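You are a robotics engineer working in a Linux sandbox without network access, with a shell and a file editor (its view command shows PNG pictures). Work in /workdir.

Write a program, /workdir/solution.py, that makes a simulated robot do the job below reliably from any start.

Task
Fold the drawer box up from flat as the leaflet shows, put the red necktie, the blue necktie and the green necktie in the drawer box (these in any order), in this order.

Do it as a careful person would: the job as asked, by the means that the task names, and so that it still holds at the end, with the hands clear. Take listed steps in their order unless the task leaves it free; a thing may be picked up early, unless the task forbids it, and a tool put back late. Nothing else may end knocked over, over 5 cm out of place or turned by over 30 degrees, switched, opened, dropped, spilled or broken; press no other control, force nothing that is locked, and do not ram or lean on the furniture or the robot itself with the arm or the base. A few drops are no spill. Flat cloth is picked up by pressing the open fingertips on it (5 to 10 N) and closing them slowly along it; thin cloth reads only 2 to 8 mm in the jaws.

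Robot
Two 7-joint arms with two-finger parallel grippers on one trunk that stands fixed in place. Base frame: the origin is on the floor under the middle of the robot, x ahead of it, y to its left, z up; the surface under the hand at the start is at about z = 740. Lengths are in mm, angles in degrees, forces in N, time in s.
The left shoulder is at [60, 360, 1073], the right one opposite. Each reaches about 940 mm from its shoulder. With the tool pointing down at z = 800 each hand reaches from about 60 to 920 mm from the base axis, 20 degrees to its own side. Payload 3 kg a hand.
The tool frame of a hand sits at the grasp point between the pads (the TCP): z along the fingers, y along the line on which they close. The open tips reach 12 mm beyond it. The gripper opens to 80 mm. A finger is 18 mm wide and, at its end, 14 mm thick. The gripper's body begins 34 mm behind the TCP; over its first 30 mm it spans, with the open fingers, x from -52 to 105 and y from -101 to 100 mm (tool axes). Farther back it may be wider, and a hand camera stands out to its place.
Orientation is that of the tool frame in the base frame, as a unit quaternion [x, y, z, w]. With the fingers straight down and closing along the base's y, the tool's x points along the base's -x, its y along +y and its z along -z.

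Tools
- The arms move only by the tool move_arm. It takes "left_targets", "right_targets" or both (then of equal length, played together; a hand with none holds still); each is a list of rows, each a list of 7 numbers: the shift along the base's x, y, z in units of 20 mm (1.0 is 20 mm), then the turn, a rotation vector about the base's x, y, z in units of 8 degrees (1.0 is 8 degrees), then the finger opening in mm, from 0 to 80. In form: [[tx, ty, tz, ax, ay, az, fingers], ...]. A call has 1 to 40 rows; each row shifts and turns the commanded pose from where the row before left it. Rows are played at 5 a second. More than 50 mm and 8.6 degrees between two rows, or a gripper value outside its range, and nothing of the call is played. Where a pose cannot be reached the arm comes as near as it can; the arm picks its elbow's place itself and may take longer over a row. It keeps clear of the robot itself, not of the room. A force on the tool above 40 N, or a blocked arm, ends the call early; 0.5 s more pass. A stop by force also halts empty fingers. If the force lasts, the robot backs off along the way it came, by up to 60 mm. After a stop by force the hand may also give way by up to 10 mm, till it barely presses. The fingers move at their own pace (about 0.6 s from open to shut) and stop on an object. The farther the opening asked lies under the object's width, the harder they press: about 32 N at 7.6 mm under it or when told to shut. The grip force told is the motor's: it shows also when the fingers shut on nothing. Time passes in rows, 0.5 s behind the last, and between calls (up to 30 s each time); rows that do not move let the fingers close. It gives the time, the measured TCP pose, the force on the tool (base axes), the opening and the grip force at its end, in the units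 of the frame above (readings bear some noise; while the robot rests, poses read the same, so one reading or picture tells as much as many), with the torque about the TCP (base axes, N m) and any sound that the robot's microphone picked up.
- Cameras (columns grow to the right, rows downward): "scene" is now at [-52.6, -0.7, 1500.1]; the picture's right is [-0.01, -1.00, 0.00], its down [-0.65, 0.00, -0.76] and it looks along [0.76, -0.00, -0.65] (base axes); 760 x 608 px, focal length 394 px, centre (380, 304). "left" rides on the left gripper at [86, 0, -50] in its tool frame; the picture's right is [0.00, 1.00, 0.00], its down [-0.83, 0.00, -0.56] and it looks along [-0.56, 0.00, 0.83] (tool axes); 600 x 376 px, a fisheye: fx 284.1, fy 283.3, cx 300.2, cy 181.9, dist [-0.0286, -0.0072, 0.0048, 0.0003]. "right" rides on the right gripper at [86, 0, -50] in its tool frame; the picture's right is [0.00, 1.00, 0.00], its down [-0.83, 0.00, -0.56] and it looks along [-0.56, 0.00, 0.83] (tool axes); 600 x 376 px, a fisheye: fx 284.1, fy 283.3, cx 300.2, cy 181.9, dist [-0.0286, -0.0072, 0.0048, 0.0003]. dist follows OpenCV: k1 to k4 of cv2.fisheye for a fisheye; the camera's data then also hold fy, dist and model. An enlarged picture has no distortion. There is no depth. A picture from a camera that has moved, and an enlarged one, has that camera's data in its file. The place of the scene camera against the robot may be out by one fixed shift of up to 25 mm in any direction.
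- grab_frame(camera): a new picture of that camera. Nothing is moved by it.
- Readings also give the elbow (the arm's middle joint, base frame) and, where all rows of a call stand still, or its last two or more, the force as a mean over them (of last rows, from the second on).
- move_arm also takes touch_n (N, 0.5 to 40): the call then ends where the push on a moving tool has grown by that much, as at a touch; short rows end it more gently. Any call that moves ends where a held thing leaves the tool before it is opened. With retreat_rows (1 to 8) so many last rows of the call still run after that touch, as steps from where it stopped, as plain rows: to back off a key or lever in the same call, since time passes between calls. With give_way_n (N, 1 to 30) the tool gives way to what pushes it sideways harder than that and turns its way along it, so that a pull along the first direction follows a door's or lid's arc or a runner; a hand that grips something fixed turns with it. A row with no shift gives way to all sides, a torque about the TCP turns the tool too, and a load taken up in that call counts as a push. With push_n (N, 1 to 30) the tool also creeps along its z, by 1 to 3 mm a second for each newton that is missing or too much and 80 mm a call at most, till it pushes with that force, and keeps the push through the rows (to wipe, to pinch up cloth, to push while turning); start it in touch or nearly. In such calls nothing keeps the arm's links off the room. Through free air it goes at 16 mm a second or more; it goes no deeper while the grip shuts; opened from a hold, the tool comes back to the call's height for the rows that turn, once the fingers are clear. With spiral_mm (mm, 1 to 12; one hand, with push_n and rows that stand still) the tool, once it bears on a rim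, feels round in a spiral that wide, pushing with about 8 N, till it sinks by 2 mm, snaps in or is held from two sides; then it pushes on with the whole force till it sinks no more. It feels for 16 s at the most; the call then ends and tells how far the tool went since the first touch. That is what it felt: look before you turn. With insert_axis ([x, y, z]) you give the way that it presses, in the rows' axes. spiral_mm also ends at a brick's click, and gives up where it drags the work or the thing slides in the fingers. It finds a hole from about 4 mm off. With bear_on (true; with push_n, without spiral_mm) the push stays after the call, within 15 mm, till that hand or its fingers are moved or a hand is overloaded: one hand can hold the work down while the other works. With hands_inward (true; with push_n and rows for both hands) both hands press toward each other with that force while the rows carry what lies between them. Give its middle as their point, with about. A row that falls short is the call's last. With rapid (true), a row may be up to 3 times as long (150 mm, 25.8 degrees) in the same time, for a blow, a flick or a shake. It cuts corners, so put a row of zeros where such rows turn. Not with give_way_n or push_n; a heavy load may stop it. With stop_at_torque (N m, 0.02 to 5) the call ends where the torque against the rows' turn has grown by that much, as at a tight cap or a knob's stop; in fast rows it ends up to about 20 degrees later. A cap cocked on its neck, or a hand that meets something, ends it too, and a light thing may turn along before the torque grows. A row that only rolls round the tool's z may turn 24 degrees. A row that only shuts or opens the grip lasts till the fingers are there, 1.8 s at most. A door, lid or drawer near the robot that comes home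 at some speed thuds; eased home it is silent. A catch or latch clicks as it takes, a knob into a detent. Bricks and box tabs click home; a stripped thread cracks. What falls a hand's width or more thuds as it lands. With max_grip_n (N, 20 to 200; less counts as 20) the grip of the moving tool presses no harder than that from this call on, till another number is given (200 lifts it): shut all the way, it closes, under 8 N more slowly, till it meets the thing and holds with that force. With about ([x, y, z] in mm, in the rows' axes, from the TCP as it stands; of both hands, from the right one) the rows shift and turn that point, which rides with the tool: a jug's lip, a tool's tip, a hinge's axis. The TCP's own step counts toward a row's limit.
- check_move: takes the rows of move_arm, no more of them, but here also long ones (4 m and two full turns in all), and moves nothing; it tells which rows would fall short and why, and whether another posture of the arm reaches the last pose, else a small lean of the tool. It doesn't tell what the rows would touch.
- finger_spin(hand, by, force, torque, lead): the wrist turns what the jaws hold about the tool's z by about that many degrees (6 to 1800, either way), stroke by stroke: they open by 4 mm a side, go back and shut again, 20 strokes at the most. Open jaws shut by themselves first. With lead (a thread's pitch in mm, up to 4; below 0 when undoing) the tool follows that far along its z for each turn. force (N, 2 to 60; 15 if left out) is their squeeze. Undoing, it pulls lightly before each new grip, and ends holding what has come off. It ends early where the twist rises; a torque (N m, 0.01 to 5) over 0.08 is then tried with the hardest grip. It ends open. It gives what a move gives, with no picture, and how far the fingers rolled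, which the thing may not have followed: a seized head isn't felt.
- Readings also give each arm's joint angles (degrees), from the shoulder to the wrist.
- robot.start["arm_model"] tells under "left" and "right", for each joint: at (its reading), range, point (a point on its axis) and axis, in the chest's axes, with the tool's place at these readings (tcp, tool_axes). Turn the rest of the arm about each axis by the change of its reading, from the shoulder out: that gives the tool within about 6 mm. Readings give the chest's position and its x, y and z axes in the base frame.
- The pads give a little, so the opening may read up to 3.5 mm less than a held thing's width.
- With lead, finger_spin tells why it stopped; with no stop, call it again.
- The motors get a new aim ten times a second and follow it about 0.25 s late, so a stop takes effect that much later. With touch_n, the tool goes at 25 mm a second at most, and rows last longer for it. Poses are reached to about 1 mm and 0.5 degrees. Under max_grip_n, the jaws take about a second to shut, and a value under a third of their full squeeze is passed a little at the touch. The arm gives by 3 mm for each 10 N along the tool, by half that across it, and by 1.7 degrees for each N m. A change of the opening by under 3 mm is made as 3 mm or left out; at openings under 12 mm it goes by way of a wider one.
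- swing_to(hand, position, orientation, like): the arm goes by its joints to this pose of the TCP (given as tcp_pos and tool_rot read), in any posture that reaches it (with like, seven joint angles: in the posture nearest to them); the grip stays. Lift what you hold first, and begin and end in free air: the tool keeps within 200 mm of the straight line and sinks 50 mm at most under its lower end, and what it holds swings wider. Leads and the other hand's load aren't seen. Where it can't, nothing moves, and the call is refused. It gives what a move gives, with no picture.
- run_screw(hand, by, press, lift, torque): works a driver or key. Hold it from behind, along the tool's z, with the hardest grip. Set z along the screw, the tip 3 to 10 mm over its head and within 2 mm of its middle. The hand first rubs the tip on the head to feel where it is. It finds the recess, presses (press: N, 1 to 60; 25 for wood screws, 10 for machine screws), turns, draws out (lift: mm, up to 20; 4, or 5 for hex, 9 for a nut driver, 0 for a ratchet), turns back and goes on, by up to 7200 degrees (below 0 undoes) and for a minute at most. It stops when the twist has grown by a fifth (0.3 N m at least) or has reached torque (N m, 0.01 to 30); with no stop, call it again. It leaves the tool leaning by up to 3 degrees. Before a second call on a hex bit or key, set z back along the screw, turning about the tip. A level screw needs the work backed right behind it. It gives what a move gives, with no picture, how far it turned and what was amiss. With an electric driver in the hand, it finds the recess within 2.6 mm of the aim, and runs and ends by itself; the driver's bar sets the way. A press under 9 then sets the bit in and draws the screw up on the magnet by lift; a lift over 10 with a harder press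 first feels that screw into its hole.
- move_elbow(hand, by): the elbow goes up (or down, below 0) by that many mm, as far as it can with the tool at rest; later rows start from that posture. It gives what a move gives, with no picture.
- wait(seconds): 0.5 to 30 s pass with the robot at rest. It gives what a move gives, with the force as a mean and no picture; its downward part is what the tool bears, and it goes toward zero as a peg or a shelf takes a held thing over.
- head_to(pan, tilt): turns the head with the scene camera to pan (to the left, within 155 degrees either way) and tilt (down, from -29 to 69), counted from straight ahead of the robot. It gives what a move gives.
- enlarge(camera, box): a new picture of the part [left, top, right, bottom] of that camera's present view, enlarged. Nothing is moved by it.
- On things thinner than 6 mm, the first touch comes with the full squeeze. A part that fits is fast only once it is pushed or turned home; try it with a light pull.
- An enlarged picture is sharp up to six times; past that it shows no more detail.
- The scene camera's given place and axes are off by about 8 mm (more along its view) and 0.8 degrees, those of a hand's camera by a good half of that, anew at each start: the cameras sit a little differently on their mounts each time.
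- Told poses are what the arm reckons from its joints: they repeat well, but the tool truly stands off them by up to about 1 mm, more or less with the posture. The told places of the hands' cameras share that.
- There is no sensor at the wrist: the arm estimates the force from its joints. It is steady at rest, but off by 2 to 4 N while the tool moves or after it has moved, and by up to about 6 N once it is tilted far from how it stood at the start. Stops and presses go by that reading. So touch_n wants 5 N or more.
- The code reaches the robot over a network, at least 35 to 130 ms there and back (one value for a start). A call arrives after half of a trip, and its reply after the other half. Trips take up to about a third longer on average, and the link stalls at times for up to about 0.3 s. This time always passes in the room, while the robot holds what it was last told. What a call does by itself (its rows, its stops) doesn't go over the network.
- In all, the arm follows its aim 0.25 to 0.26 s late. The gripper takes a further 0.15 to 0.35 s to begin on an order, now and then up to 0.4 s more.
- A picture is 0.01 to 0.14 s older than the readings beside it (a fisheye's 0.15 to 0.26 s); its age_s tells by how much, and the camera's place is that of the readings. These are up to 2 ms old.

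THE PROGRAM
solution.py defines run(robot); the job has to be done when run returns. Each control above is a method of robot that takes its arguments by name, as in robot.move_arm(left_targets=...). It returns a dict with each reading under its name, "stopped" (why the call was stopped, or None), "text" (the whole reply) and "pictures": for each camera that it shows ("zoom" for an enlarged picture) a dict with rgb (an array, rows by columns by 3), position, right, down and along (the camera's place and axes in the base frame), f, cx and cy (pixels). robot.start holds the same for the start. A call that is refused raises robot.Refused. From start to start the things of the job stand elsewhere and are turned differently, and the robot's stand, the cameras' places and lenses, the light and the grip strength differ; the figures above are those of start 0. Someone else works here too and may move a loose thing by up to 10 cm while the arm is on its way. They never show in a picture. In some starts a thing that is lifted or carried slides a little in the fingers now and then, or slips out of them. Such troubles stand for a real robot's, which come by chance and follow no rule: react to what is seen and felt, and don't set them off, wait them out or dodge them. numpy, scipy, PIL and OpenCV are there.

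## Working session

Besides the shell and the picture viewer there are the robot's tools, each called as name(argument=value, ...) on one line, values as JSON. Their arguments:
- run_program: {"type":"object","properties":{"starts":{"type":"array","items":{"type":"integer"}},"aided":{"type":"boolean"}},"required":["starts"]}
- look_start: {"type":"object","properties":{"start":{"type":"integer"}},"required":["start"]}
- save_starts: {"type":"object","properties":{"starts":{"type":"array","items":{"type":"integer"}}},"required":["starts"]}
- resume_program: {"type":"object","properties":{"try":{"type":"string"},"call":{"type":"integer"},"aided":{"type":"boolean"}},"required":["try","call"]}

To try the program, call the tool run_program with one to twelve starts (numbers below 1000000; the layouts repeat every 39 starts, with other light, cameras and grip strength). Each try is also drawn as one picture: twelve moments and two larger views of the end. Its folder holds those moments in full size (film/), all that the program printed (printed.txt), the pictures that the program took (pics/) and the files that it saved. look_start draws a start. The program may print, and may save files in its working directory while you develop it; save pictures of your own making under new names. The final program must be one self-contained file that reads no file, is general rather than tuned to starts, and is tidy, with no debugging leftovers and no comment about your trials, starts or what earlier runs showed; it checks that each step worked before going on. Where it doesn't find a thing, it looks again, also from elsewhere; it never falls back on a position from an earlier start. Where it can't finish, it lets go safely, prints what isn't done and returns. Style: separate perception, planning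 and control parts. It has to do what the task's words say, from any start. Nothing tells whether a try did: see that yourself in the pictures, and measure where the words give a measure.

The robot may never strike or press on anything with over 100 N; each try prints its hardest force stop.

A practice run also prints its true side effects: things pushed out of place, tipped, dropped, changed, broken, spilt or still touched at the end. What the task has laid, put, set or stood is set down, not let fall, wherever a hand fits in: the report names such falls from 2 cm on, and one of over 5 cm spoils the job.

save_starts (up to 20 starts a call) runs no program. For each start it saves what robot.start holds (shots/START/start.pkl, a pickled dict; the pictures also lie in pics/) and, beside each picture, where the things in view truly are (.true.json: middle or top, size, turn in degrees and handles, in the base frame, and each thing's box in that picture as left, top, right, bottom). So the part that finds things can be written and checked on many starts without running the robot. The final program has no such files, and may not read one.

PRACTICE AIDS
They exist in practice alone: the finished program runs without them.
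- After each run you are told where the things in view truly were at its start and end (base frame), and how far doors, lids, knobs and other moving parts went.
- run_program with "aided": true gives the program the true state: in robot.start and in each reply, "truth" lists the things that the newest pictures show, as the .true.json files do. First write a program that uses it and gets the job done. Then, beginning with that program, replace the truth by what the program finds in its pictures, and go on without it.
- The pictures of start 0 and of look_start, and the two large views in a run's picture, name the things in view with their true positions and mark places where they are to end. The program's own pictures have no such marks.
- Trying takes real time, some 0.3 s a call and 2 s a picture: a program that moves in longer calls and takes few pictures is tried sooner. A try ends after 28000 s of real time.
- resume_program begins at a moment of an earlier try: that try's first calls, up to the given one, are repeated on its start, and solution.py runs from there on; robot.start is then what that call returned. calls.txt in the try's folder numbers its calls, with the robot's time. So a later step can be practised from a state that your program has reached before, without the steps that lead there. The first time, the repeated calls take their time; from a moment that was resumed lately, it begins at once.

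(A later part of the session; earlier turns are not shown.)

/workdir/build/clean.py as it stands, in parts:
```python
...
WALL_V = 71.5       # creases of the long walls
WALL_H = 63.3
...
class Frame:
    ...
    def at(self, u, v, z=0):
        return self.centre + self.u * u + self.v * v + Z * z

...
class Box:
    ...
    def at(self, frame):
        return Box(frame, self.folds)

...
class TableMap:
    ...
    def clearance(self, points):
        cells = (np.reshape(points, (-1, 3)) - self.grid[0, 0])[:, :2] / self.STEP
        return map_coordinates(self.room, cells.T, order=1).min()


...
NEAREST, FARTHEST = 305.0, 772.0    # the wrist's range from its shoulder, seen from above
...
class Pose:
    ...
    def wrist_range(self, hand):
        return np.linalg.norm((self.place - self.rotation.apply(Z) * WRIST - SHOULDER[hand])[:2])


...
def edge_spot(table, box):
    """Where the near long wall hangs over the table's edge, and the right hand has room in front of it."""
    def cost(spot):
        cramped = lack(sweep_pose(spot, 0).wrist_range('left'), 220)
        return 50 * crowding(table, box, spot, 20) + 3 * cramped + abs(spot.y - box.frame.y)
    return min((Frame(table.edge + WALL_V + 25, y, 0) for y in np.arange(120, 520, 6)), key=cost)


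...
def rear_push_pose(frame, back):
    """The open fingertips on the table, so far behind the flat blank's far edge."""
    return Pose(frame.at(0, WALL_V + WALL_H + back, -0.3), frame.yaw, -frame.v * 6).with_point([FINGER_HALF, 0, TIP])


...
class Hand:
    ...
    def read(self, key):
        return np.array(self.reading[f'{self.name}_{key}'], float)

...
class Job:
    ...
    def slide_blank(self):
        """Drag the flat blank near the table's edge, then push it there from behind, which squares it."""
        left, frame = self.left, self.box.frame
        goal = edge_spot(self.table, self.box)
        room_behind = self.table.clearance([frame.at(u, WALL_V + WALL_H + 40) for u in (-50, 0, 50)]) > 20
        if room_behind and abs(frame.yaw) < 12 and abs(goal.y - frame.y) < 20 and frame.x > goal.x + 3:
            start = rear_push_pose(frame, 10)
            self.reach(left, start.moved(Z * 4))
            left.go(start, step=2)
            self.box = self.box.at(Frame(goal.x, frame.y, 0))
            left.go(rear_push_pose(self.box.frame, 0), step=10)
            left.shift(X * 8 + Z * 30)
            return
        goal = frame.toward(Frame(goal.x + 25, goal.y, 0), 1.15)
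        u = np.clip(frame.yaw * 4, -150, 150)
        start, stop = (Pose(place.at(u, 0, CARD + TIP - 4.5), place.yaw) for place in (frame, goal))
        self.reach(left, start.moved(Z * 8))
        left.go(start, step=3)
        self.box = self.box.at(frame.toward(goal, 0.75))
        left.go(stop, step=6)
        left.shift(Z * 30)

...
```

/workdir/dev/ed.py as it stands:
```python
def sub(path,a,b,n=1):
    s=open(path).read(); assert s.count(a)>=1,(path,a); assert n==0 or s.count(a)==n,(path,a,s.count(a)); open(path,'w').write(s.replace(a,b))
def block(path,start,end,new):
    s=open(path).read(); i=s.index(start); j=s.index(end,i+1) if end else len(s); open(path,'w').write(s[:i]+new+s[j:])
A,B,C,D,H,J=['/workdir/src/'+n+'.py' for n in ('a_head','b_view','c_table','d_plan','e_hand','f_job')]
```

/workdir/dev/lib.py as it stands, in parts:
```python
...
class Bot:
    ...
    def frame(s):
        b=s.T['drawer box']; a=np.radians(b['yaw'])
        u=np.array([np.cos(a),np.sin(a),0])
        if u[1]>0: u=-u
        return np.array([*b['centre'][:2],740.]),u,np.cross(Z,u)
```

```bash
cd /workdir && cat src/b_view.py src/c_table.py
```

```text
# ---------------------------------------------------------------- perception

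class Mount:
    """How a camera sits off its told place: a shift and a turn in its own axes."""

    def __init__(self, across, along, turn):
        self.spread = np.array([across, across, along, turn, turn, turn])
        self.error = np.zeros(6)


class View:
    """A picture with its camera."""

    def __init__(self, picture, mount):
        self.rgb = np.asarray(picture['rgb'])
        self.mount = mount
        self.told_position = np.array(picture['position'], float)
        self.told_axes = np.array([picture[key] for key in ('right', 'down', 'along')], float)
        self.focal = np.array([picture['f'], picture.get('fy', picture['f'])], float)
        self.middle = np.array([picture['cx'], picture['cy']], float) - 0.5
        self.dist = picture['dist'] if picture.get('model') == 'fisheye' else None
        red, green, blue = np.moveaxis(cv2.GaussianBlur(self.rgb.astype('f4'), (0, 0), 0.7), -1, 0)
        chroma = (np.minimum(green, blue) - red) / (red + green + blue + 30)
        self.teal = np.clip((chroma + 0.01) / 0.14, 0, 1)

    @property
    def position(self):
        return self.told_position + self.mount.error[:3] @ self.told_axes

    def project(self, points):
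        turn = Rotation.from_rotvec(self.mount.error[3:], degrees=True).as_matrix()
        local = (np.asarray(points) - self.position) @ self.told_axes.T @ turn
        if self.dist is None:
            return self.middle + self.focal * local[..., :2] / np.maximum(local[..., 2:], 1)
        side = np.maximum(np.linalg.norm(local[..., :2], axis=-1, keepdims=True), 1e-9)
        angle = np.minimum(np.arctan2(side, local[..., 2:]), 1.6)
        radius = angle * (1 + sum(k * angle ** (2 * i + 2) for i, k in enumerate(self.dist)))
        return self.middle + self.focal * local[..., :2] * radius / side

    def covers(self, pixels):
        rows, columns = self.teal.shape
        inside = (pixels >= 1).all(-1) & (pixels[..., 0] < columns - 2) & (pixels[..., 1] < rows - 2)
        if self.dist is not None:
            inside &= np.linalg.norm(pixels - self.middle, axis=-1) < 0.47 * columns
        return inside

    def sample(self, image, points):
        """The image's values at a grid of points in space."""
        pixels = self.project(points).astype('f4')
        return cv2.remap(image, pixels[..., 0], pixels[..., 1], cv2.INTER_LINEAR)

    def pixel_size(self, points):
        return np.linalg.norm(points - self.position, axis=-1) / self.focal[0]


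def level_grid(x_range, y_range, step, z=TABLE):
    x, y = np.meshgrid(np.arange(*x_range, step), np.arange(*y_range, step), indexing='ij')
    return np.stack([x, y, np.full(x.shape, z)], -1).astype(float)


def largest_patch(mask):
    count, labels, stats, _ = cv2.connectedComponentsWithStats(mask.astype('u1'))
    return labels == (1 + np.argmax(stats[1:, cv2.CC_STAT_AREA]) if count > 1 else -1)


SIDES = (-1, 1)
HINGES = ([('wall', side) for side in SIDES] + [('ear', end, side) for end in SIDES for side in SIDES]
          + [(name, end) for name in ('outer', 'roll', 'inner') for end in SIDES])
CLOSED_END = {**{(name, -1): 90 for name in ('outer', 'roll', 'inner')}, **{('ear', -1, side): 90 for side in SIDES},
              **{('wall', side): 89 for side in SIDES}}
OPEN_ENDS = [{('outer', -1): outer, ('roll', -1): roll, ('inner', -1): inner} for outer in range(0, 81, 5)
             for roll, inner in ((0, 0), (30, 10), (55, 22), (65, 45), (75, 65))]
EAR_OUTLINE = np.array([(0, 3), (0, 61), (44, 58.6), (67, 45.8), (67, 5.5), (64, 3)])


class Box:
    """The blank: where it lies and how far each crease is folded.

    End -1 is the left end and side -1 the near side.
    """

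    def __init__(self, frame, folds=None):
        self.frame = frame
        self.folds = {**dict.fromkeys(HINGES, 0.0), **(folds or {})}

    def at(self, frame):
        return Box(frame, self.folds)

    def renamed(self):
        """The same box after a half turn, its ends and sides named as they now lie."""
        folds = {(key[0], *(-sign for sign in key[1:])): angle for key, angle in self.folds.items()}
        return Box(Frame(self.frame.x, self.frame.y, self.frame.yaw - 180), folds)

    def folded(self, folds):
        return Box(self.frame, {**self.folds, **folds})

    def closed(self, end):
        return self.folds['inner', end] == 90

    def loose_walls(self):
        return [('wall', side) for side in SIDES if self.folds['wall', side] > 30 and not any(map(self.closed, SIDES))]

    def loose_hinges(self):
        flaps = [(name, end) for name in ('outer', 'roll', 'inner') for end in SIDES if not self.closed(end)]
        return self.loose_walls() + [key for key in flaps if self.folds[key] > 15]

    def panels(self):
        """Each panel's corners and normal in the base frame, and which of its edges are cut."""
        u, v, fold = self.frame.u, self.frame.v, self.folds
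        middle = self.frame.at(0, 0, CARD / 2)

        def strip(root, across, along, length, near, far):
            return root + np.array([(-near, 0), (-far, length), (far, length), (near, 0)]) @ [across, along]

        panels = [(strip(middle - u * END_U, v, u, 2 * END_U, WALL_V, WALL_V), Z, ())]
        for side in SIDES:
            angle = fold['wall', side]
            root = middle + v * side * WALL_V
            rise, normal = side * v * cos(angle) + Z * sin(angle), Z * cos(angle) - side * v * sin(angle)
            panels.append((strip(root, u, rise, WALL_H, EAR_U, EAR_U), normal, (1,)))
            for end in SIDES:
                angle = fold['ear', end, side]
                along = end * u * cos(angle) + normal * sin(angle)
                panels.append((root + u * end * EAR_U + EAR_OUTLINE @ [along, rise],
                               np.cross(along, rise), (1, 2, 3)))
        for end in SIDES:
            root, angle = middle + u * end * END_U, 0
            for name, length, near, far in (('outer', OUTER_H, 73.5, 73.5), ('roll', ROLL_W, 68.8, 68.8),
                                            ('inner', INNER_H, 68.8, 66.3)):
                angle += fold[name, end]
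                along = end * u * cos(angle) + Z * sin(angle)
                panels.append((strip(root, v, along, length, near, far), np.cross(along, v), (0, 2)))
                root = root + along * length
        return panels

    def corners(self):
        return np.vstack([corners for corners, _, _ in self.panels()])

    def rim(self):
        return np.vstack([along_outline(corners, np.arange(6) / 6).reshape(-1, 3) for corners, _, _ in self.panels()])

    def faces(self, eye):
        """The corners of those faces of the card that are turned to the eye."""
        return [corners + normal * np.sign((eye - corners[0]) @ normal) * CARD / 2
                for corners, normal, _ in self.panels()]


def along_outline(corners, shares):
    """Points at the given shares of each edge of a polygon: edges x shares x 3."""
    return corners[:, None] + (np.roll(corners, -1, 0) - corners)[:, None] * np.array(shares)[:, None]


def paint(image, view, corners, value):
    pixels = view.project(along_outline(corners, np.arange(8) / 8).reshape(-1, 3))
    cv2.fillPoly(image, [np.round(np.clip(pixels, -3e3, 3e3) * 16).astype('i4')], value, shift=4)


def draw_box(box, view, cut_edges=False):
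    """Where the view should be teal. The card's cut edges are brown."""
    image = np.zeros(view.teal.shape, 'u1')
    parts = list(zip(box.faces(view.position), box.panels()))
    for face, (corners, _, cuts) in sorted(parts, key=lambda part: part[0][:, 2].mean()):
        paint(image, view, face, 1)
        for edge in cuts if cut_edges else ():
            pair = [edge, (edge + 1) % len(face)]
            if (corners[pair].mean(0) - corners.mean(0)) @ (view.position - corners[edge]) > 0:
                paint(image, view, np.vstack([face[pair], (2 * corners - face)[pair[::-1]]]), 0)
    return image


class Outline:
    """Points on the box's silhouette, each with the teal edge that a view shows within `reach` of it."""

    def __init__(self, box, view, reach):
        self.view = view
        faces = box.faces(view.position)
        first = np.cumsum([0] + [len(face) for face in faces])
        marks = [(first[k] + i, first[k] + (i + 1) % len(face), share, k)
                 for k, face in enumerate(faces) for i in range(len(face))
                 for count in [int(np.linalg.norm(face[i] - face[(i + 1) % len(face)]) / 6)]
                 for share in (np.arange(count) + 0.5) / max(count, 1)]
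        self.marks = np.array(marks)
        points = self.points(box)
        pixels, size = view.project(points), view.pixel_size(points)
        tangent = view.project(points + (np.vstack(faces)[self.marks[:, 1].astype(int)] - points) * 0.01) - pixels
        normal = tangent[:, ::-1] * [1, -1] / (np.linalg.norm(tangent, axis=1, keepdims=True) + 1e-12)
        middles = view.project([face.mean(0) for face in faces])[self.marks[:, 3].astype(int)]
        normal *= np.sign(((pixels - middles) * normal).sum(1, keepdims=True))

        def profile(image, offsets, order):
            places = pixels[:, None] + normal[:, None] * (offsets / size[:, None])[..., None]
            return map_coordinates(image, [places[..., 1], places[..., 0]], order=order, mode='nearest')

        drawn = draw_box(box, view)
        outer = view.covers(pixels) & ~profile(drawn, np.array([3.0, 5.0]) * np.maximum(size, 1)[:, None], 0).any(1)
        step, span = 0.5, 8
        offsets = np.arange(-reach - span * step, reach + span * step, step)
        teal = profile(view.teal, offsets, 1)
        total = np.cumsum(teal, axis=1)
        drop = (2 * total[:, span:-span] - total[:, :-2 * span] - total[:, 2 * span:]) / span
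        before, after = teal[:, span:-span], teal[:, span + 1:1 - span]
        score = np.where((before >= 0.5) & (after < 0.5), drop - 0.3 * abs(offsets[span:-span]) / reach, 0)
        best = np.arange(len(score)), score.argmax(1)
        offset = offsets[span + best[1]] + step * (before[best] - 0.5) / np.maximum(before[best] - after[best], 1e-6)
        found = outer & (score[best] > 0.25)
        self.expected = outer.sum()
        self.marks, self.normal = self.marks[found], (normal * size[:, None])[found]
        self.seen = (pixels + normal * (offset / size)[:, None])[found]

    def points(self, box):
        corners = np.vstack(box.faces(self.view.position))
        start, stop = corners[self.marks[:, 0].astype(int)], corners[self.marks[:, 1].astype(int)]
        return start + (stop - start) * self.marks[:, 2:3]

    def misfit(self, box):
        return ((self.view.project(self.points(box)) - self.seen) * self.normal).sum(1)

    def support(self, box):
        """The share of the silhouette that the picture bears out."""
        return (abs(self.misfit(box)) < 3).sum() / max(self.expected, 1)


def fit_box(box, views, hinges=(), mounts=(), reaches=(20, 12, 7, 4, 3, 3)):
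    """Fit the box's place, the named hinges and the camera mounts to the silhouettes in the views.

    Returns the box and the share of its outline that the pictures bear out.
    """
    count = 3 + len(hinges)
    values = np.hstack([box.frame.x, box.frame.y, box.frame.yaw, [box.folds[key] for key in hinges],
                        *[mount.error for mount in mounts]])
    expected = np.hstack([values[:count], np.zeros(6 * len(mounts))])
    spread = np.hstack([100, 100, 30, np.full(len(hinges), 3), *[mount.spread / 4 for mount in mounts]])

    def unpack(values):
        for k, mount in enumerate(mounts):
            mount.error = values[count + 6 * k:count + 6 * k + 6]
        return Box(Frame(*values[:3]), {**box.folds, **dict(zip(hinges, values[3:count]))})

    def misfit(values):
        trial = unpack(values)
        return np.hstack([outline.misfit(trial) for outline in outlines])

    for reach in reaches:
        outlines = [Outline(unpack(values), view, reach) for view in views]
        gaps = misfit(values)
        slopes = np.stack([(misfit(values + step) - gaps) / 0.01 for step in np.eye(len(values)) * 0.01], 1)
        change = np.zeros(len(values))
        for width in (reach, reach / 2, reach / 4, reach / 4):
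            weighted = slopes.T / (1 + ((gaps + slopes @ change) / width) ** 2)
            change = np.linalg.solve(weighted @ slopes + np.diag(spread ** -2.0),
                                     (expected - values) / spread ** 2 - weighted @ gaps)
        values = values + change
    box = unpack(values)
    return box, np.mean([outline.support(box) for outline in outlines])


def search_box(box, view):
    """Lay the box's silhouette over the largest teal patch on the table."""
    grid = level_grid((200, 1100), (-500, 950), 4)

    def middle_and_turn(mask):
        points = grid[largest_patch(cv2.morphologyEx(mask.astype('u1'), cv2.MORPH_CLOSE, np.ones((3, 3))))]
        if len(points) < 1000:
            raise Failed('the drawer box is not in sight')
        return points.mean(0), heading(np.linalg.eigh(np.cov(points[:, :2].T))[1][:, 1])

    middle, turn = middle_and_turn(view.sample(view.teal, grid) > 0.5)
    for _ in range(4):
        drawn_middle, drawn_turn = middle_and_turn(view.sample(draw_box(box, view), grid))
        x, y, _ = box.frame.centre + middle - drawn_middle
        box = box.at(Frame(x, y, box.frame.yaw + wrapped(turn - drawn_turn, 180)))
    return box


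def any_angle(hinge):
    return [{hinge: angle} for angle in range(0, 135, 2)]


def best_folds(box, view, choices):
    """The box with that one of the sets of folds whose drawing is most like the view."""
    def difference(folds):
        return (draw_box(box.folded(folds), view, cut_edges=True) * (0.7 - view.teal)).sum()
    return box.folded(min(choices, key=difference))


def find_table_edge(box, views):
    """The x of the table's near edge: the step from dark floor to bright top, seen from above."""
    grid = level_grid((200, box.frame.x + 60), (box.frame.y - 250, box.frame.y + 250), 2)
    steps = np.zeros(len(grid))
    for view in views:
        if view.position[0] > box.frame.x - 100:
            level = cv2.GaussianBlur(np.log(view.sample(view.rgb, grid)[..., 0].astype('f4') + 20), (0, 0), 1.5)
            card = cv2.dilate(view.sample(draw_box(box, view), grid), np.ones((11, 11)))
            clear = cv2.erode((view.covers(view.project(grid)) & (card == 0)).astype('u1'), np.ones((7, 7)))
            steps += (np.clip(np.gradient(level, axis=0), -0.1, 0.1) * clear).sum(1)
    return grid[np.argmax(steps), 0, 0]


class TableMap:
    """How far each place is from anything but bare table and the box."""

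    STEP = 4

    def __init__(self, edge):
        self.edge = edge
        self.grid = level_grid((100, 1300), (-700, 1200), self.STEP)
        self.taken = self.grid[..., 0] < STAND_FRONT
        self.room = None

    def add(self, view, box, shadow):
        """Enter the edges that the view shows on the table, apart from the box and its shadow of this width."""
        level = cv2.GaussianBlur(np.log(view.sample(view.rgb, self.grid).astype('f4') + 20), (0, 0), 1)
        contrast = np.hypot(*np.gradient(level, axis=(0, 1))).max(-1)
        card = cv2.dilate(view.sample(draw_box(box, view), self.grid), np.ones((2 * shadow // self.STEP + 1,) * 2))
        marks = (contrast > 0.05) & (card == 0) & (self.grid[..., 0] > self.edge + 16)
        _, labels, stats, _ = cv2.connectedComponentsWithStats(marks.astype('u1'))
        self.taken |= marks & (stats[labels, cv2.CC_STAT_AREA] > 40)
        self.room = cv2.distanceTransform((~self.taken).astype('u1'), cv2.DIST_L2, 5) * self.STEP

    def clearance(self, points):
        cells = (np.reshape(points, (-1, 3)) - self.grid[0, 0])[:, :2] / self.STEP
        return map_coordinates(self.room, cells.T, order=1).min()


# log(red / green) and log(blue / green) of what lies on the table.
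CHROMA = {'red': (0.6, 0.02), 'blue': (-0.08, 0.26), 'green': (-0.24, -0.22),
          'wood': (0.2, -0.24), 'grey': (0.01, 0.02), 'card': (-0.56, -0.05), 'print': (-0.28, -0.03),
          'yellow': (0.25, -0.7)}


def colour_score(view, colour):
    """How far each pixel is more like this colour than like any other, with the light's cast taken out."""
    level = np.log(cv2.GaussianBlur(view.rgb.astype('f4'), (0, 0), 1) + 12)
    chroma = level[..., [0, 2]] - level[..., 1:2]
    cast = chroma - CHROMA['wood']
    wood = (np.linalg.norm(cast, axis=-1) < 0.2) & (level[..., 0] > np.log(90))
    if wood.mean() > 0.05:
        chroma = chroma - np.median(cast[wood], axis=0)
    distances = {name: np.linalg.norm(chroma - value, axis=-1) for name, value in CHROMA.items()}
    own = distances.pop(colour)
    return np.clip((np.min(list(distances.values()), axis=0) - own) / 0.12 + 0.5, 0, 1).astype('f4')


def find_tie(view, colour, x_range, y_range):
    """How well the view shows a rolled tie of this colour within the ranges (0 to 1), and its middle."""
    step, half, height = 2, 45, TABLE + BOARD_HEIGHT + 0.55 * TIE_HEIGHT
    grid = level_grid(x_range, y_range, step, height)
    score = view.sample(colour_score(view, colour), grid) * view.covers(view.project(grid))
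    score = cv2.morphologyEx(score.astype('f4'), cv2.MORPH_CLOSE, np.ones((3, 3)))
    response = cv2.GaussianBlur(score, (0, 0), TIE_RADIUS / 2 / step)
    turns = np.arange(0, 360, 15)
    rims = np.vstack([np.c_[TIE_RADIUS * cos(turns), TIE_RADIUS * sin(turns), np.full(len(turns), z)]
                      for z in (-TIE_HEIGHT / 2, TIE_HEIGHT / 2)])
    for _ in range(3):
        middle = grid[np.unravel_index(response.argmax(), response.shape)]
        rays = middle + rims - view.position
        shadow = view.position + rays * (height - view.position[2]) / rays[:, 2:] - middle
        inside = np.zeros((2 * half + 1, 2 * half + 1), 'f4')
        cv2.fillConvexPoly(inside, cv2.convexHull(np.round((shadow[:, 1::-1] / step + half) * 16).astype('i4')),
                           1, shift=4)
        around = cv2.dilate(inside, np.ones((11, 11))) - inside
        response = cv2.filter2D(score, -1, inside / inside.sum() - around / around.sum(),
                                borderType=cv2.BORDER_CONSTANT)
    return response.max(), grid[np.unravel_index(response.argmax(), response.shape)]


class Eyes:
    """Takes the pictures. The head stays as it was when its camera was calibrated."""

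    def __init__(self, robot):
        self.robot = robot
        self.mounts = {'scene': Mount(18, 25, 0.8), 'left': Mount(5, 15, 0.5), 'right': Mount(5, 15, 0.5)}
        self.overview = self.window = self.last_look = None

    def grab(self, camera):
        view = View(self.robot.grab_frame(camera=camera)['pictures'][camera], self.mounts[camera])
        if camera == 'scene':
            self.overview = view
        return view

    def zoom(self, points, margin=40):
        pixels = self.overview.project(points)
        margin /= self.overview.pixel_size(np.mean(points, axis=0))
        size = self.overview.teal.shape[::-1]
        self.window = [int(value) for value in np.clip([pixels.min(0) - margin, pixels.max(0) + margin], 0, size).flat]
        return self.enlarge(self.window)

    def enlarge(self, window):
        return View(self.robot.enlarge(camera='scene', box=window)['pictures']['zoom'], self.mounts['scene'])

    def new_teal(self, box):
        """The area in mm2 that has turned teal since the last look; a hand in the way only hides teal."""
        window, before = self.last_look
        size = before.pixel_size(box.frame.centre)
        known = cv2.dilate((before.teal > 0.3) | draw_box(box, before), np.ones((2 * int(4 / size) + 1,) * 2))
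        return largest_patch((self.enlarge(window).teal > 0.7) & (known == 0)).sum() * size ** 2

    def calibrate(self, box, scene, hand_views):
        """Fit both cameras' mounts and the flat blank at once; views from all round cancel the hand's error."""
        head, hand = self.mounts['scene'], self.mounts['left']
        found, _ = fit_box(search_box(box, hand_views[1]), hand_views, mounts=[hand])
        head.error = head.error + np.r_[scene.told_axes @ (found.frame.centre - box.frame.centre), 0, 0, 0]
        found, _ = fit_box(found, hand_views + [scene], mounts=[hand, head])
        if min(Outline(found, view, 4).support(found) for view in hand_views + [scene]) < 0.55:
            raise Failed('the views of the blank do not agree')
        self.last_look = self.window, scene
        return found

    def measure(self, box, view, unsure):
        self.last_look = self.window, view
        box, _ = fit_box(box, [view], box.loose_hinges())
        for choices in unsure:
            box = best_folds(box, view, choices)
        for key in box.loose_walls():
            box = best_folds(box, view, [{key: box.folds[key] + change} for change in range(-12, 9)])
        return fit_box(box, [view], box.loose_hinges(), reaches=(7, 4, 3))

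    def locate(self, box, unsure=()):
        """The box as it lies now. `unsure` holds lists of folds; of each, the picture decides on one."""
        found, support = self.measure(box, self.zoom(box.corners()), unsure)
        if support < 0.6:
            guess = search_box(box, self.grab('scene'))
            found, support = max((found, support), self.measure(guess, self.zoom(guess.corners()), unsure),
                                 key=lambda result: result[1])
        if support < 0.4:
            raise Failed('the drawer box does not look as it should')
        return found
```

```bash
cd /workdir && cat dev/harness.py; cat build.sh; cat dev/sum.sh; cat dev/res.py
```

```text
# ======== dev harness
import pickle,sys,time,traceback
np.set_printoptions(precision=1,suppress=True,linewidth=220)
VERBOSE=True
class Spy:
    def __init__(s,r): s.r=r; s.start=r.start; s.Refused=r.Refused; s.T={}; s.fresh=set(); s.ties=[]; s.n=0; s.t=0; s.upd(r.start); s.f=open('log.txt','w'); s.pic=None
    def upd(s,r):
        tr=r.get('truth') or []
        s.fresh={t['name'] for t in tr}
        for t in tr: s.T[t['name']]=t
        if tr: s.ties=[t['centre'] for t in tr if t['name']=='necktie']
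    def state(s):
        b=s.T.get('drawer box')
        if not b: return ''
        return '%.0f,%.0f,%.0f y%.0f t%d '%(*b['centre'],wrapped(b['yaw']+90),b['tilt'])+' '.join(''.join(w[0] for w in n.split()[2:])+'%.0f'%t['now']+('' if n in s.fresh else '?') for n,t in sorted(s.T.items()) if 'now' in t and 'drawer box' in n and abs(t['now'])>1.5)
    def __getattr__(s,name):
        def call(**k):
            try: r=getattr(s.r,name)(**k)
            except s.Refused as e: print('REFUSED',name,str(e)[:300],k if name=='swing_to' else '',file=s.f,flush=True); raise
            s.n+=1; s.upd(r); s.t=r.get('time_s',s.t)
            if r.get('pictures'): s.pic=list(r['pictures'].values())[0]
            fr=sys._getframe(1); tags=[]
            while fr and len(tags)<6:
                if fr.f_code.co_name not in('play','go','call','act','persist','<lambda>','note','<listcomp>'): tags.append(f'{fr.f_code.co_name}:{fr.f_lineno}')
                if isinstance(fr.f_locals.get('self'),Job): break
                fr=fr.f_back
            line=f"#{s.n} [{s.t:.0f}] {'<'.join(tags)}"
            h='left' if 'left_targets' in k else 'right' if 'right_targets' in k else k.get('hand')
            if name=='check_move': line+=' '+r['text'][:150]
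            elif h:
                o='left' if h=='right' else 'right'; g=lambda x:np.array(r[f'{h}_{x}'])
                line+=f" {h[0]} {g('tcp_pos')} F{g('ft_force')} g{g('finger_gap')} q3={g('joint angles')[2]:.0f} oF{np.linalg.norm(r[o+'_ft_force']):.0f}"
            line+=' | '+s.state()+' '+(r.get('stopped') or '')[:90]+' '+(r.get('heard') or '')
            if name=='move_arm': line+=' '.join(str(r[x])[:140] for x in r if 'out of reach' in x)
            print(line,file=s.f,flush=True)
            return r
        return call
def short(b): return '%.1f,%.1f y%.1f '%(b.frame.x,b.frame.y,b.frame.yaw)+' '.join(k[0][0]+''.join('-+'[x>0] for x in k[1:])+'%.0f'%a for k,a in b.folds.items() if abs(a)>1.5)
SPY=None; LOOKS=[]
_measure=Eyes.measure
def measure(self,box,view,unsure):
    t0=time.process_time(); b,sup=_measure(self,box,view,unsure); t=SPY.T.get('drawer box')
    e='' if not t else 'err %.1f,%.1f,%.1f'%(b.frame.x-t['centre'][0],b.frame.y-t['centre'][1],wrapped(b.frame.yaw-t['yaw']-90,180))
    line=f"LOOK{len(LOOKS)} #{SPY.n} [{SPY.t:.0f}] {short(b)} sup{sup:.2f} {e} | {SPY.state()}"
    print(line,file=SPY.f,flush=True)
    LOOKS.append(dict(pic={k:v for k,v in SPY.pic.items()},error=view.mount.error.copy(),guess=(box.frame.x,box.frame.y,box.frame.yaw,dict(box.folds)),unsure=list(unsure),window=self.window,truth=SPY.state(),n=SPY.n))
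    save()
    return b,sup
Eyes.measure=measure
JOB=None; SNAP={}
def save():
    pickle.dump(dict(looks=LOOKS,snap=SNAP),open('looks.pkl','wb'))
_locate=Eyes.locate
def locate(self,box,unsure=()):
    b=_locate(self,box,unsure)
    SNAP[SPY.n]=(b.frame.x,b.frame.y,b.frame.yaw,dict(b.folds)); 
    if 'setup' not in SNAP: SNAP['setup']=dict(errors={k:m.error for k,m in self.mounts.items()},edge=JOB.table.edge)
    save(); return b
Eyes.locate=locate
_init=Job.__init__
def init(self,robot):
    global JOB; JOB=self; _init(self,robot)
Job.__init__=init
_tm=TableMap.add
def tm(self,view,box,shadow):
    _tm(self,view,box,shadow); print('TABLE edge',self.edge,short(box),'|',SPY.state(),{k:m.error for k,m in JOB.eyes.mounts.items()},file=SPY.f,flush=True)
    im=view.sample(view.rgb,self.grid).copy(); im[self.room==0]=(255,0,0); cv2.imwrite(f'map{SPY.n}.png',im[::-1,::-1,::-1])
    SNAP.setdefault('taken',self.taken.copy())
TableMap.add=tm
_ft=find_tie
def find_tie(view,colour,*a):
    m,p=_ft(view,colour,*a)
    e=None if m<.25 or not SPY.ties else min((p-np.array(t) for t in SPY.ties),key=np.linalg.norm)
    print('TIE',colour,'hand' if view.dist is not None else 'scene',p,'err',e,'m%.2f'%m,file=SPY.f,flush=True); return m,p
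for _n in ('edge_spot','work_spot','turning_spot','loading_spot'):
    def wrap(fn,n):
        def w(*a,**k):
            f=fn(*a,**k); print('PLAN',n,round(f.x),round(f.y),'room',round(float(a[0].clearance(f.centre))),file=SPY.f,flush=True); return f
        return w
    globals()[_n]=wrap(globals()[_n],_n)
_nt=Eyes.new_teal
def nt(self,box):
    a=_nt(self,box); print('NEWTEAL',round(a),file=SPY.f,flush=True); return a
Eyes.new_teal=nt
_run=run
def run(robot):
    global SPY
    SPY=Spy(robot); _run(SPY)
    print('END',SPY.n,SPY.t,SPY.state(),SPY.ties)
    robot.head_to(pan=140,tilt=0)
#!/bin/bash
cd /workdir
cat src/[a-f]_*.py > build/clean.py
if [ "$1" = clean ]; then cp build/clean.py solution.py; else cat build/clean.py dev/harness.py $1 > solution.py; fi
python -m py_compile solution.py && wc -l solution.py
#!/bin/bash
# summary of a run number
for d in /workdir/runs/$1_start*; do
python - $d <<'P'
import sys,re,numpy as np
L=open(sys.argv[1]+'/log.txt').read().split('\n')
looks=[l for l in L if l.startswith('LOOK')]
sup=[float(re.search(r'sup([\d.]+)',l)[1]) for l in looks]
err=np.array([list(map(float,m[1].split(','))) for l,s in zip(looks,sup) if s>.6 for m in [re.search(r'err (\S+)',l)] if m] or [[0,0,0]])
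ties=[np.hypot(*map(float,m[1].split()[:2])) for l in L if l.startswith('TIE') and 'hand' in l for m in [re.search(r'err \[(.*)\]',l)] if m]
cnt=lambda w:sum(w in l for l in L)
print(sys.argv[1].split('/')[-1],'edge',*[l.split()[2] for l in L if l.startswith('TABLE')][:1],'sup%.2f'%min(sup or [0]),'err',abs(err).max(0),'tie %.0f'%max(ties or [0]),'teal',max([int(l.split()[1]) for l in L if l.startswith('NEWTEAL')] or [0]),
 'slide',cnt('PLAN edge_spot')-1,'wall',[int(x) for l in L if 'lift_off' in l and 'fold_near_wall' in l for x in re.findall(r'[fb]w(\d+)',l)],'rock',cnt('insist'),'refused',cnt('REFUSED'),'short',cnt('short by'),
 *[' '.join(l.split()[1:4]).replace('_spot','') for l in L if l.startswith(('PLAN work','PLAN load'))],*[l[:40] for l in L if l.startswith('TIE') and 'None' in l[:22]][:2])
P
done
#!/usr/bin/env python
"""res.py RUN_startS CALL driver.py : builds solution.py with the job's state at that call embedded."""
import sys,pickle,zlib,base64,subprocess,numpy as np,glob
run,call,drv=sys.argv[1],int(sys.argv[2]),sys.argv[3]
snap=pickle.load(open(f'/workdir/runs/{run}/looks.pkl','rb'))['snap']
s=run.split('start')[1]
p=glob.glob(f'/workdir/shots/{s}/start.pkl') or glob.glob(f'/workdir/shots/{int(s)%39}/start.pkl')
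st=pickle.load(open(p[0],'rb'))
n=max(k for k in snap if isinstance(k,int) and k<=call)
data=dict(box=snap[n],setup=snap['setup'],taken=snap['taken'],arm=st['arm_model'],chest=st['chest position'])
blob=base64.b64encode(zlib.compress(pickle.dumps(data))).decode()
open('/workdir/build/drv.py','w').write(f'''
import zlib,base64
DATA=pickle.loads(zlib.decompress(base64.b64decode("{blob}")))
def setup(robot):
    global SPY
    SPY=Spy(robot); SPY.start=dict(robot.start); SPY.start['arm_model']=DATA['arm']; SPY.start['chest position']=DATA['chest']
    SPY.start.update({{k:v for k,v in SPY.wait(seconds=0.5).items() if k not in ('arm_model',)}})
    job=Job(SPY)
    for k,e in DATA['setup']['errors'].items(): job.eyes.mounts[k].error=e
    x,y,a,f=DATA['box']; job.box=Box(Frame(x,y,a),f)
    job.table=TableMap(DATA['setup']['edge']); job.table.taken=DATA['taken']
    job.table.room=cv2.distanceTransform((~job.table.taken).astype('u1'),cv2.DIST_L2,5)*4
    job.eyes.grab('scene'); job.look()
    return job
'''+open(drv).read())
print('box of call',n,snap[n][:3]); subprocess.run(['/workdir/build.sh','build/drv.py'],cwd='/workdir')
```

```bash
cd /workdir && python - <<'E'
exec(open('dev/ed.py').read())
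sub(J,"""        goal = edge_spot(self.table, self.box)
        room_behind = self.table.clearance([frame.at(u, WALL_V + WALL_H + 40) for u in (-50, 0, 50)]) > 20
        if room_behind and abs(frame.yaw) < 12 and abs(goal.y - frame.y) < 20 and frame.x > goal.x + 3:
            start = rear_push_pose(frame, 10)
""","""        goal, start = edge_spot(self.table, self.box), rear_push_pose(frame, 10)
        gets_behind = (start.wrist_range('left') < FARTHEST
                       and self.table.clearance([frame.at(u, WALL_V + WALL_H + 40) for u in (-50, 0, 50)]) > 20)
        if gets_behind and abs(frame.yaw) < 12 and abs(goal.y - frame.y) < 20 and frame.x > goal.x + 3:
""")
E
grep -n "fold_near_wall" runs/056_start45/log.txt | cut -c1-260; echo; grep -n "fold_near_wall" runs/056_start40/log.txt | cut -c1-260
```

```text
46:#39 [69] swing:899<fold_near_wall:1031 r [345.4  19.  909.4] F[-1.2  0.2 -1. ] g79.9 q3=10 oF1 | 504,263,742 y0 t0   
52:#44 [78] press:876<fold_near_wall:1034 l [507.7 260.6 757.5] F[0.9 0.6 3.6] g79.9 q3=1 oF2 | 504,263,741 y0 t0   
53:#45 [80] press:877<fold_near_wall:1034 l [507.6 260.5 757. ] F[-4.1  2.9 25.5] g79.9 q3=1 oF2 | 504,263,741 y0 t0   
54:#46 [81] fold_near_wall:1035 r [345.2  93.4 775.1] F[-1.6 -0.3  0.4] g79.9 q3=11 oF28 | 504,263,741 y0 t0   
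55:#47 [84] fold_near_wall:1036 r [361.6 109.3 724.7] F[-3.   1.2 -1.5] g79.9 q3=10 oF26 | 504,263,741 y0 t0   
56:#48 [88] fold_near_wall:1038 r [387.  108.5 781.2] F[-3.2 -0.1 -3.4] g79.9 q3=10 oF6 | 508,262,744 y2 t2 bw2 fw40 stopped in row 18 (left hand): the force on the tool passed its limit at 40 N (the reading 
82:#70 [122] swing:899<fold_near_wall:1031 r [348.1  20.7 910.4] F[-1.9 -0.5 -1.1] g79.9 q3=10 oF2 | 504,266,742 y1 t0 fw21  
88:#75 [131] press:876<fold_near_wall:1034 l [508.8 262.3 757.1] F[ 2.3 -0.6  6.5] g79.9 q3=2 oF2 | 504,266,741 y1 t0 fw21  
89:#76 [132] press:877<fold_near_wall:1034 l [508.7 262.3 756.8] F[ 0.7 -1.3 23.9] g79.9 q3=2 oF2 | 504,266,741 y1 t0 fw21  
90:#77 [134] fold_near_wall:1035 r [346.6  94.5 774.8] F[-0.7 -0.3 -0.2] g79.9 q3=11 oF27 | 504,266,741 y1 t0 fw21  
91:#78 [136] fold_near_wall:1036 r [363.7 109.4 725.2] F[-2.5  1.3 -1.9] g79.9 q3=10 oF28 | 504,266,741 y1 t0 fw21  
92:#79 [140] fold_near_wall:1038 r [389.6 110.4 782.5] F[-2.9 -0.2 -3.6] g79.9 q3=10 oF5 | 510,266,744 y3 t2 bw2 fw40 stopped in row 18 (left hand): the force on the tool passed its limit at 40 N (the reading 
118:#101 [175] swing:899<fold_near_wall:1031 r [349.   23.  910.1] F[-1.2  0.3 -0.8] g79.9 q3=9 oF1 | 502,269,741 y1 t0 fw22  
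124:#106 [183] press:876<fold_near_wall:1034 l [506.1 266.8 757. ] F[-1.3  0.6  7.5] g79.9 q3=1 oF2 | 502,269,741 y1 t0 fw22  
125:#107 [185] press:877<fold_near_wall:1034 l [506.  266.8 756.7] F[-3.2  2.4 25.4] g79.9 q3=1 oF2 | 502,269,741 y1 t0 fw22  
126:#108 [186] fold_near_wall:1035 r [346.   97.6 774.8] F[-0.1  0.  -1.1] g79.9 q3=10 oF26 | 502,269,741 y1 t0 fw22  
127:#109 [188] fold_near_wall:1036 r [363.  112.5 725.1] F[-1.7  1.5 -1.7] g79.9 q3=9 oF26 | 502,269,741 y1 t0 fw22  
128:#110 [197] fold_near_wall:1038 r [453.9 116.6 777.4] F[-8.7 -2.5 10.4] g79.7 q3=7 oF25 | 504,269,741 y2 t0 fw135  
129:#111 [206] fold_near_wall:1039 | 504,269,741 y2 t0 fw135 lfe-2  
130:#112 [209] fold_near_wall:1040 r [397.4 113.5 786.5] F[ 0.3  0.5 -1.6] g79.9 q3=9 oF26 | 504,269,741 y2 t0 fw80  
131:#113 [211] fold_near_wall:1041 r [349.2  22.9 910.3] F[-1.2  1.2 -2.1] g79.9 q3=11 oF24 | 504,269,741 y2 t0 fw80  
132:#114 [212] shift:864<lift_off:888<fold_near_wall:1042 l [504.  266.5 781.8] F[ 1.4 -1.1 -0.4] g79.9 q3=1 oF2 | 503,269,741 y2 t0 fw80  
152:#129 [247] swing:899<fold_near_wall:1031 r [344.8  25.4 909.8] F[-0.9  1.1 -1.2] g79.9 q3=9 oF2 | 504,269,742 y-180 t0 fw80  
158:#134 [256] press:876<fold_near_wall:1034 l [507.4 265.9 757.1] F[-0.8 -0.2  7.1] g79.7 q3=1 oF2 | 504,269,741 y-180 t0 fw80  
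159:#135 [258] press:877<fold_near_wall:1034 l [507.3 265.9 756.8] F[-1.6 -0.3 26.1] g79.7 q3=1 oF2 | 504,269,741 y-180 t0 fw80  
160:#136 [259] fold_near_wall:1035 r [343.9  99.7 775.1] F[-1.7  0.2 -1. ] g79.9 q3=10 oF27 | 504,269,741 y-180 t0 fw80  
161:#137 [261] fold_near_wall:1036 r [361.4 114.7 725.5] F[-2.3  1.5 -1.4] g79.9 q3=9 oF27 | 504,269,741 y-180 t0 fw80  
162:#138 [269] fold_near_wall:1038 r [452.1 116.8 778.4] F[-9.3 -1.  10.7] g79.9 q3=7 oF25 | 505,269,741 y-179 t0 bw135 fw80  
163:#139 [279] fold_near_wall:1039 | 505,269,741 y-179 t0 bw135 fw80 rbe-2  
164:#140 [282] fold_near_wall:1040 r [395.5 114.6 786.4] F[ 1.1  2.7 -0.6] g79.9 q3=9 oF25 | 505,269,741 y-179 t0 bw80 fw80  
165:#141 [283] fold_near_wall:1041 r [345.1  24.9 910. ] F[-1.5  2.  -1.5] g79.9 q3=12 oF24 | 505,269,741 y-179 t0 bw80 fw80  
166:#142 [284] shift:864<lift_off:888<fold_near_wall:1042 l [504.9 265.9 781.3] F[ 0.6 -0.1 -0.2] g79.9 q3=1 oF2 | 504,269,741 y-179 t0 bw80 fw80  

46:#39 [65] swing:899<fold_near_wall:1031 r [392.8 -23.2 909.9] F[-0.2 -0.2  1.2] g79.9 q3=9 oF2 | 554,217,742 y0 t0   
52:#44 [73] press:876<fold_near_wall:1034 l [557.9 216.2 757.2] F[0.1 0.4 6.3] g79.9 q3=1 oF2 | 554,217,741 y0 t0   
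53:#45 [75] press:877<fold_near_wall:1034 l [557.8 216.1 756.8] F[-1.1  2.8 24.7] g79.9 q3=1 oF2 | 554,217,741 y0 t0   
54:#46 [76] fold_near_wall:1035 r [393.2  50.7 774.6] F[-0.3 -0.7  1.5] g79.9 q3=11 oF28 | 554,217,741 y0 t0   
55:#47 [78] fold_near_wall:1036 r [409.7  66.  725.6] F[-0.7  0.   0.4] g79.9 q3=10 oF28 | 554,217,741 y0 t0   
56:#48 [82] fold_near_wall:1038 r [432.5  65.9 780.5] F[-4.1 -2.3 -1.3] g79.8 q3=10 oF7 | 558,217,744 y1 t2 bw2 fw37 stopped in row 17 (left hand): the force on the tool passed its limit at 40 N (the reading 
82:#70 [115] swing:899<fold_near_wall:1031 r [393.9 -21.  909.5] F[0.7 0.5 1.3] g79.9 q3=9 oF2 | 554,221,742 y0 t0 fw20  
88:#75 [123] press:876<fold_near_wall:1034 l [557.8 219.9 757.2] F[ 0.6 -1.1  5.9] g79.9 q3=1 oF1 | 554,221,741 y0 t0 fw20  
89:#76 [124] press:877<fold_near_wall:1034 l [557.7 219.9 756.8] F[-4.   1.6 25.8] g79.9 q3=1 oF1 | 554,221,741 y0 t0 fw20  
90:#77 [126] fold_near_wall:1035 r [393.5  53.5 775.3] F[-1.1 -0.2  1.2] g79.9 q3=12 oF27 | 554,221,741 y0 t0 fw20  
91:#78 [128] fold_near_wall:1036 r [410.8  68.6 724.9] F[0.2 0.1 0.8] g79.9 q3=10 oF26 | 554,221,741 y0 t0 fw20  
92:#79 [136] fold_near_wall:1038 r [502.9  70.  777.2] F[-5.9  0.1  8.1] g79.9 q3=8 oF24 | 556,220,741 y1 t0 fw135  
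93:#80 [146] fold_near_wall:1039 | 556,220,741 y1 t0 fw135  
94:#81 [148] fold_near_wall:1040 r [444.8  68.6 786.6] F[0.3 0.1 1. ] g79.9 q3=10 oF25 | 556,220,741 y1 t0 fw80  
95:#82 [150] fold_near_wall:1041 r [393.7 -21.4 910.3] F[-0.4 -0.5  0.7] g79.9 q3=11 oF25 | 556,220,741 y1 t0 fw80  
96:#83 [151] shift:864<lift_off:888<fold_near_wall:1042 l [555.1 219.7 780.8] F[1.5 0.2 1. ] g79.9 q3=1 oF1 | 556,220,741 y1 t0 fw80  
116:#98 [187] swing:899<fold_near_wall:1031 r [393.8 -18.1 909.8] F[ 0.1 -0.3  0.1] g79.9 q3=5 oF2 | 555,222,742 y-180 t0 fw80  
122:#103 [196] press:876<fold_near_wall:1034 l [558.5 220.8 757.1] F[0.1 0.9 5.8] g79.7 q3=2 oF1 | 555,222,741 y-180 t0 fw80  
123:#104 [197] press:877<fold_near_wall:1034 l [558.4 220.8 756.8] F[-2.3  3.6 26.3] g79.7 q3=2 oF1 | 555,222,741 y-180 t0 fw80  
124:#105 [198] fold_near_wall:1035 r [394.2  55.9 775. ] F[0.1 0.3 1.3] g79.9 q3=4 oF28 | 555,222,741 y-180 t0 fw80  
125:#106 [201] fold_near_wall:1036 r [411.   71.  724.6] F[-0.4 -0.6  0.4] g79.9 q3=4 oF28 | 555,222,741 y-180 t0 fw80  
126:#107 [209] fold_near_wall:1038 r [503.2  72.8 778.2] F[-4.6  0.1  8.7] g79.9 q3=1 oF24 | 556,222,741 y-180 t0 bw135 fw80  
127:#108 [218] fold_near_wall:1039 | 556,222,741 y-180 t0 bw135 fw80  
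128:#109 [221] fold_near_wall:1040 r [445.6  71.  786.6] F[-0.4  0.3 -0.2] g79.9 q3=3 oF24 | 556,222,741 y-180 t0 bw80 fw80  
129:#110 [223] fold_near_wall:1041 r [394.4 -18.9 910.5] F[0.8 0.3 0.1] g79.9 q3=3 oF24 | 556,222,741 y-180 t0 bw80 fw80  
130:#111 [224] shift:864<lift_off:888<fold_near_wall:1042 l [555.2 220.8 780.9] F[ 1.2 -0.8  0.8] g79.8 q3=2 oF0 | 556,222,741 y-180 t0 bw80 fw80  
```

```bash
cd /workdir && dev/sum.sh 056; for d in runs/056_start*; do echo $d; grep "fold_near_wall" $d/log.txt | grep -A1 "press:" | grep -v "^--" | sed -n '2p;5p' | cut -c1-150; done
```

```text
056_start39 edge 458.0 sup0.97 err [2.3 1.2 0.4] tie 4 teal 0 slide 2 wall [80, 80, 80] rock 18 refused 0 short 0 work 548 240 loading 544 190
056_start40 edge 458.0 sup0.93 err [1.6 2.  0.7] tie 4 teal 0 slide 3 wall [80, 80, 80] rock 22 refused 0 short 0 work 548 230 loading 544 190
056_start41 edge 456.0 sup0.98 err [2.5 1.1 0.7] tie 5 teal 0 slide 2 wall [80, 80, 80] rock 14 refused 0 short 0 work 546 280 loading 542 190
056_start42 edge 458.0 sup0.97 err [1.8 0.9 0.6] tie 3 teal 0 slide 2 wall [80, 80, 79] rock 18 refused 0 short 0 work 548 200 loading 544 190
056_start43 edge 508.0 sup0.93 err [1.8 1.2 0.6] tie 3 teal 0 slide 2 wall [80, 80, 80] rock 18 refused 0 short 0 work 598 260 loading 594 150
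056_start45 edge 408.0 sup0.94 err [1.3 1.3 0.6] tie 2 teal 0 slide 4 wall [80, 80, 80] rock 18 refused 0 short 0 work 498 200 loading 494 200
056_start46 edge 410.0 sup0.94 err [1.4 1.1 0.8] tie 2 teal 0 slide 2 wall [80, 80, 80] rock 14 refused 0 short 0 work 500 200 loading 497 197
056_start50 edge 506.0 sup0.91 err [2.2 1.4 0.6] tie 4 teal 0 slide 2 wall [80, 80, 80] rock 22 refused 0 short 0 work 596 280 loading 592 150
056_start53 edge 510.0 sup1.00 err [0.3 0.2 0.2] tie 0 teal 0 slide 31 wall [] rock 0 refused 14 short 32
056_start54 edge 508.0 sup0.95 err [1.8 1.3 0.8] tie 4 teal 0 slide 2 wall [80, 80, 80] rock 22 refused 0 short 0 work 598 250 loading 594 150
056_start56 edge 406.0 sup0.97 err [1.9 1.6 0.7] tie 5 teal 0 slide 2 wall [80, 80, 80] rock 14 refused 0 short 0 work 496 240 loading 492 230
056_start57 edge 510.0 sup0.94 err [1.5 1.2 0.9] tie 3 teal 0 slide 2 wall [80, 80, 80] rock 18 refused 0 short 0 work 600 200 loading 596 150
runs/056_start39
#45 [76] press:877<fold_near_wall:1034 l [556.3 268.3 756.2] F[-3.7  1.6 25.9] g80.0 q3=0 oF4 | 553,270,741 y2 t0   
#73 [151] press:877<fold_near_wall:1034 l [557.2 268.9 756.3] F[-4.2  1.8 26.8] g79.6 q3=1 oF3 | 554,270,741 y-180 t0 fw80  
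runs/056_start40
#45 [75] press:877<fold_near_wall:1034 l [557.8 216.1 756.8] F[-1.1  2.8 24.7] g79.9 q3=1 oF2 | 554,217,741 y0 t0   
#76 [124] press:877<fold_near_wall:1034 l [557.7 219.9 756.8] F[-4.   1.6 25.8] g79.9 q3=1 oF1 | 554,221,741 y0 t0 fw20  
runs/056_start41
#45 [76] press:877<fold_near_wall:1034 l [555.9 318.3 756.3] F[-4.1  2.7 27.2] g80.0 q3=1 oF6 | 553,321,741 y0 t0   
#73 [146] press:877<fold_near_wall:1034 l [555.7 315.4 756.1] F[-4.5  2.1 25.7] g79.8 q3=1 oF3 | 553,318,741 y-180 t0 fw80  
runs/056_start42
#45 [78] press:877<fold_near_wall:1034 l [556.7 295.2 756.7] F[-4.8  2.3 26.4] g79.8 q3=1 oF4 | 554,297,741 y0 t0   
#73 [149] press:877<fold_near_wall:1034 l [558.5 290.6 756.8] F[-3.8  3.3 27.1] g79.8 q3=1 oF2 | 555,293,741 y-180 t0 fw80  
runs/056_start43
#45 [78] press:877<fold_near_wall:1034 l [607.6 255.2 756.8] F[-5.8 -0.4 27.4] g80.0 q3=1 oF4 | 604,257,741 y0 t0   
#73 [152] press:877<fold_near_wall:1034 l [607.9 256.6 756.6] F[-5.1 -0.1 28. ] g79.8 q3=1 oF4 | 604,259,741 y-180 t0 fw80  
runs/056_start45
#45 [80] press:877<fold_near_wall:1034 l [507.6 260.5 757. ] F[-4.1  2.9 25.5] g79.9 q3=1 oF2 | 504,263,741 y0 t0   
#76 [132] press:877<fold_near_wall:1034 l [508.7 262.3 756.8] F[ 0.7 -1.3 23.9] g79.9 q3=2 oF2 | 504,266,741 y1 t0 fw21  
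runs/056_start46
#45 [74] press:877<fold_near_wall:1034 l [509.9 170.5 756.8] F[-4.8  3.5 26.8] g80.0 q3=1 oF3 | 506,173,741 y0 t0   
#73 [147] press:877<fold_near_wall:1034 l [509.4 171.8 756.6] F[-4.7  0.  25.9] g80.0 q3=1 oF1 | 505,174,741 y-180 t0 fw80  
runs/056_start50
#45 [76] press:877<fold_near_wall:1034 l [604.7 305.4 756.5] F[-5.7  2.5 27.3] g79.9 q3=0 oF1 | 602,307,741 y-1 t0   
#73 [146] press:877<fold_near_wall:1034 l [604.3 302.8 756.6] F[-5.1  2.7 27.4] g79.9 q3=1 oF2 | 602,304,741 y-180 t0 fw80  
runs/056_start53
runs/056_start54
#45 [77] press:877<fold_near_wall:1034 l [608.  249.3 756.6] F[-6.4 -0.2 26.8] g80.1 q3=1 oF1 | 605,252,741 y0 t0   
#73 [152] press:877<fold_near_wall:1034 l [607.6 250.  756.5] F[-5.5  2.1 27.8] g79.8 q3=1 oF1 | 604,252,741 y-180 t0 fw80  
runs/056_start56
#45 [72] press:877<fold_near_wall:1034 l [506.1 259.9 756.4] F[-1.6  2.3 25.1] g80.0 q3=0 oF2 | 502,261,741 y-180 t0   
#73 [142] press:877<fold_near_wall:1034 l [505.6 262.5 756.6] F[-1.2  2.6 25.6] g79.9 q3=2 oF2 | 502,264,741 y0 t0 bw80  
runs/056_start57
#45 [74] press:877<fold_near_wall:1034 l [608.6 299.5 756.9] F[-6.3 -1.8 28.9] g80.0 q3=0 oF2 | 605,302,741 y0 t0   
#73 [144] press:877<fold_near_wall:1034 l [609.2 296.6 756.9] F[-2.6  2.1 26.1] g80.0 q3=0 oF4 | 605,299,741 y-180 t0 fw80  
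```

```bash
cd /workdir && cat dev/x3.py; grep -n "^LOOK" runs/056_start45/log.txt | head -3 | cut -c1-150; grep -n "^LOOK" runs/056_start40/log.txt | head -3 | cut -c1-150; ls dev
```

```text
def run(robot):
    job=setup(robot); print(SPY.state())
    job.fold_long_walls(); print(SPY.state())
    robot.head_to(pan=140,tilt=0)
32:LOOK0 #28 [50] 540.6,262.7 y0.6  sup1.00 err -0.4,-0.3,0.6 | 541,263,741 y0 t0 
45:LOOK1 #38 [66] 503.8,262.0 y0.4  sup1.00 err -0.2,-1.0,0.4 | 504,263,742 y0 t0 
68:LOOK2 #59 [104] 517.3,264.0 y3.0 w-20 sup1.00 err 1.3,-1.0,-0.0 | 516,265,741 y3 t0 fw21?
32:LOOK0 #28 [48] 592.5,218.0 y-4.2  sup1.00 err -0.5,0.0,-0.2 | 593,218,741 y-4 t0 
45:LOOK1 #38 [62] 553.7,217.7 y-0.3  sup1.00 err -0.3,0.7,-0.3 | 554,217,742 y0 t0 
68:LOOK2 #59 [98] 566.8,219.9 y2.1 w-20 sup1.00 err 0.8,-0.1,0.1 | 566,220,741 y2 t0 fw20?
cal.py
col.py
collect.py
ctl.py
ctl_v1.py
e1.py
e2.py
e3.py
e4.py
e5.py
e6.py
e7.py
ed.py
harness.py
job.py
job_v1.py
kin.py
lay.pkl
lay.py
lib.py
m.py
mont.py
ov.py
res.py
shape.py
sheet.py
sum.sh
t2.py
t3.py
t4.py
t5.py
tab.py
top.py
wood.py
x1.py
x2.py
x3.py
```

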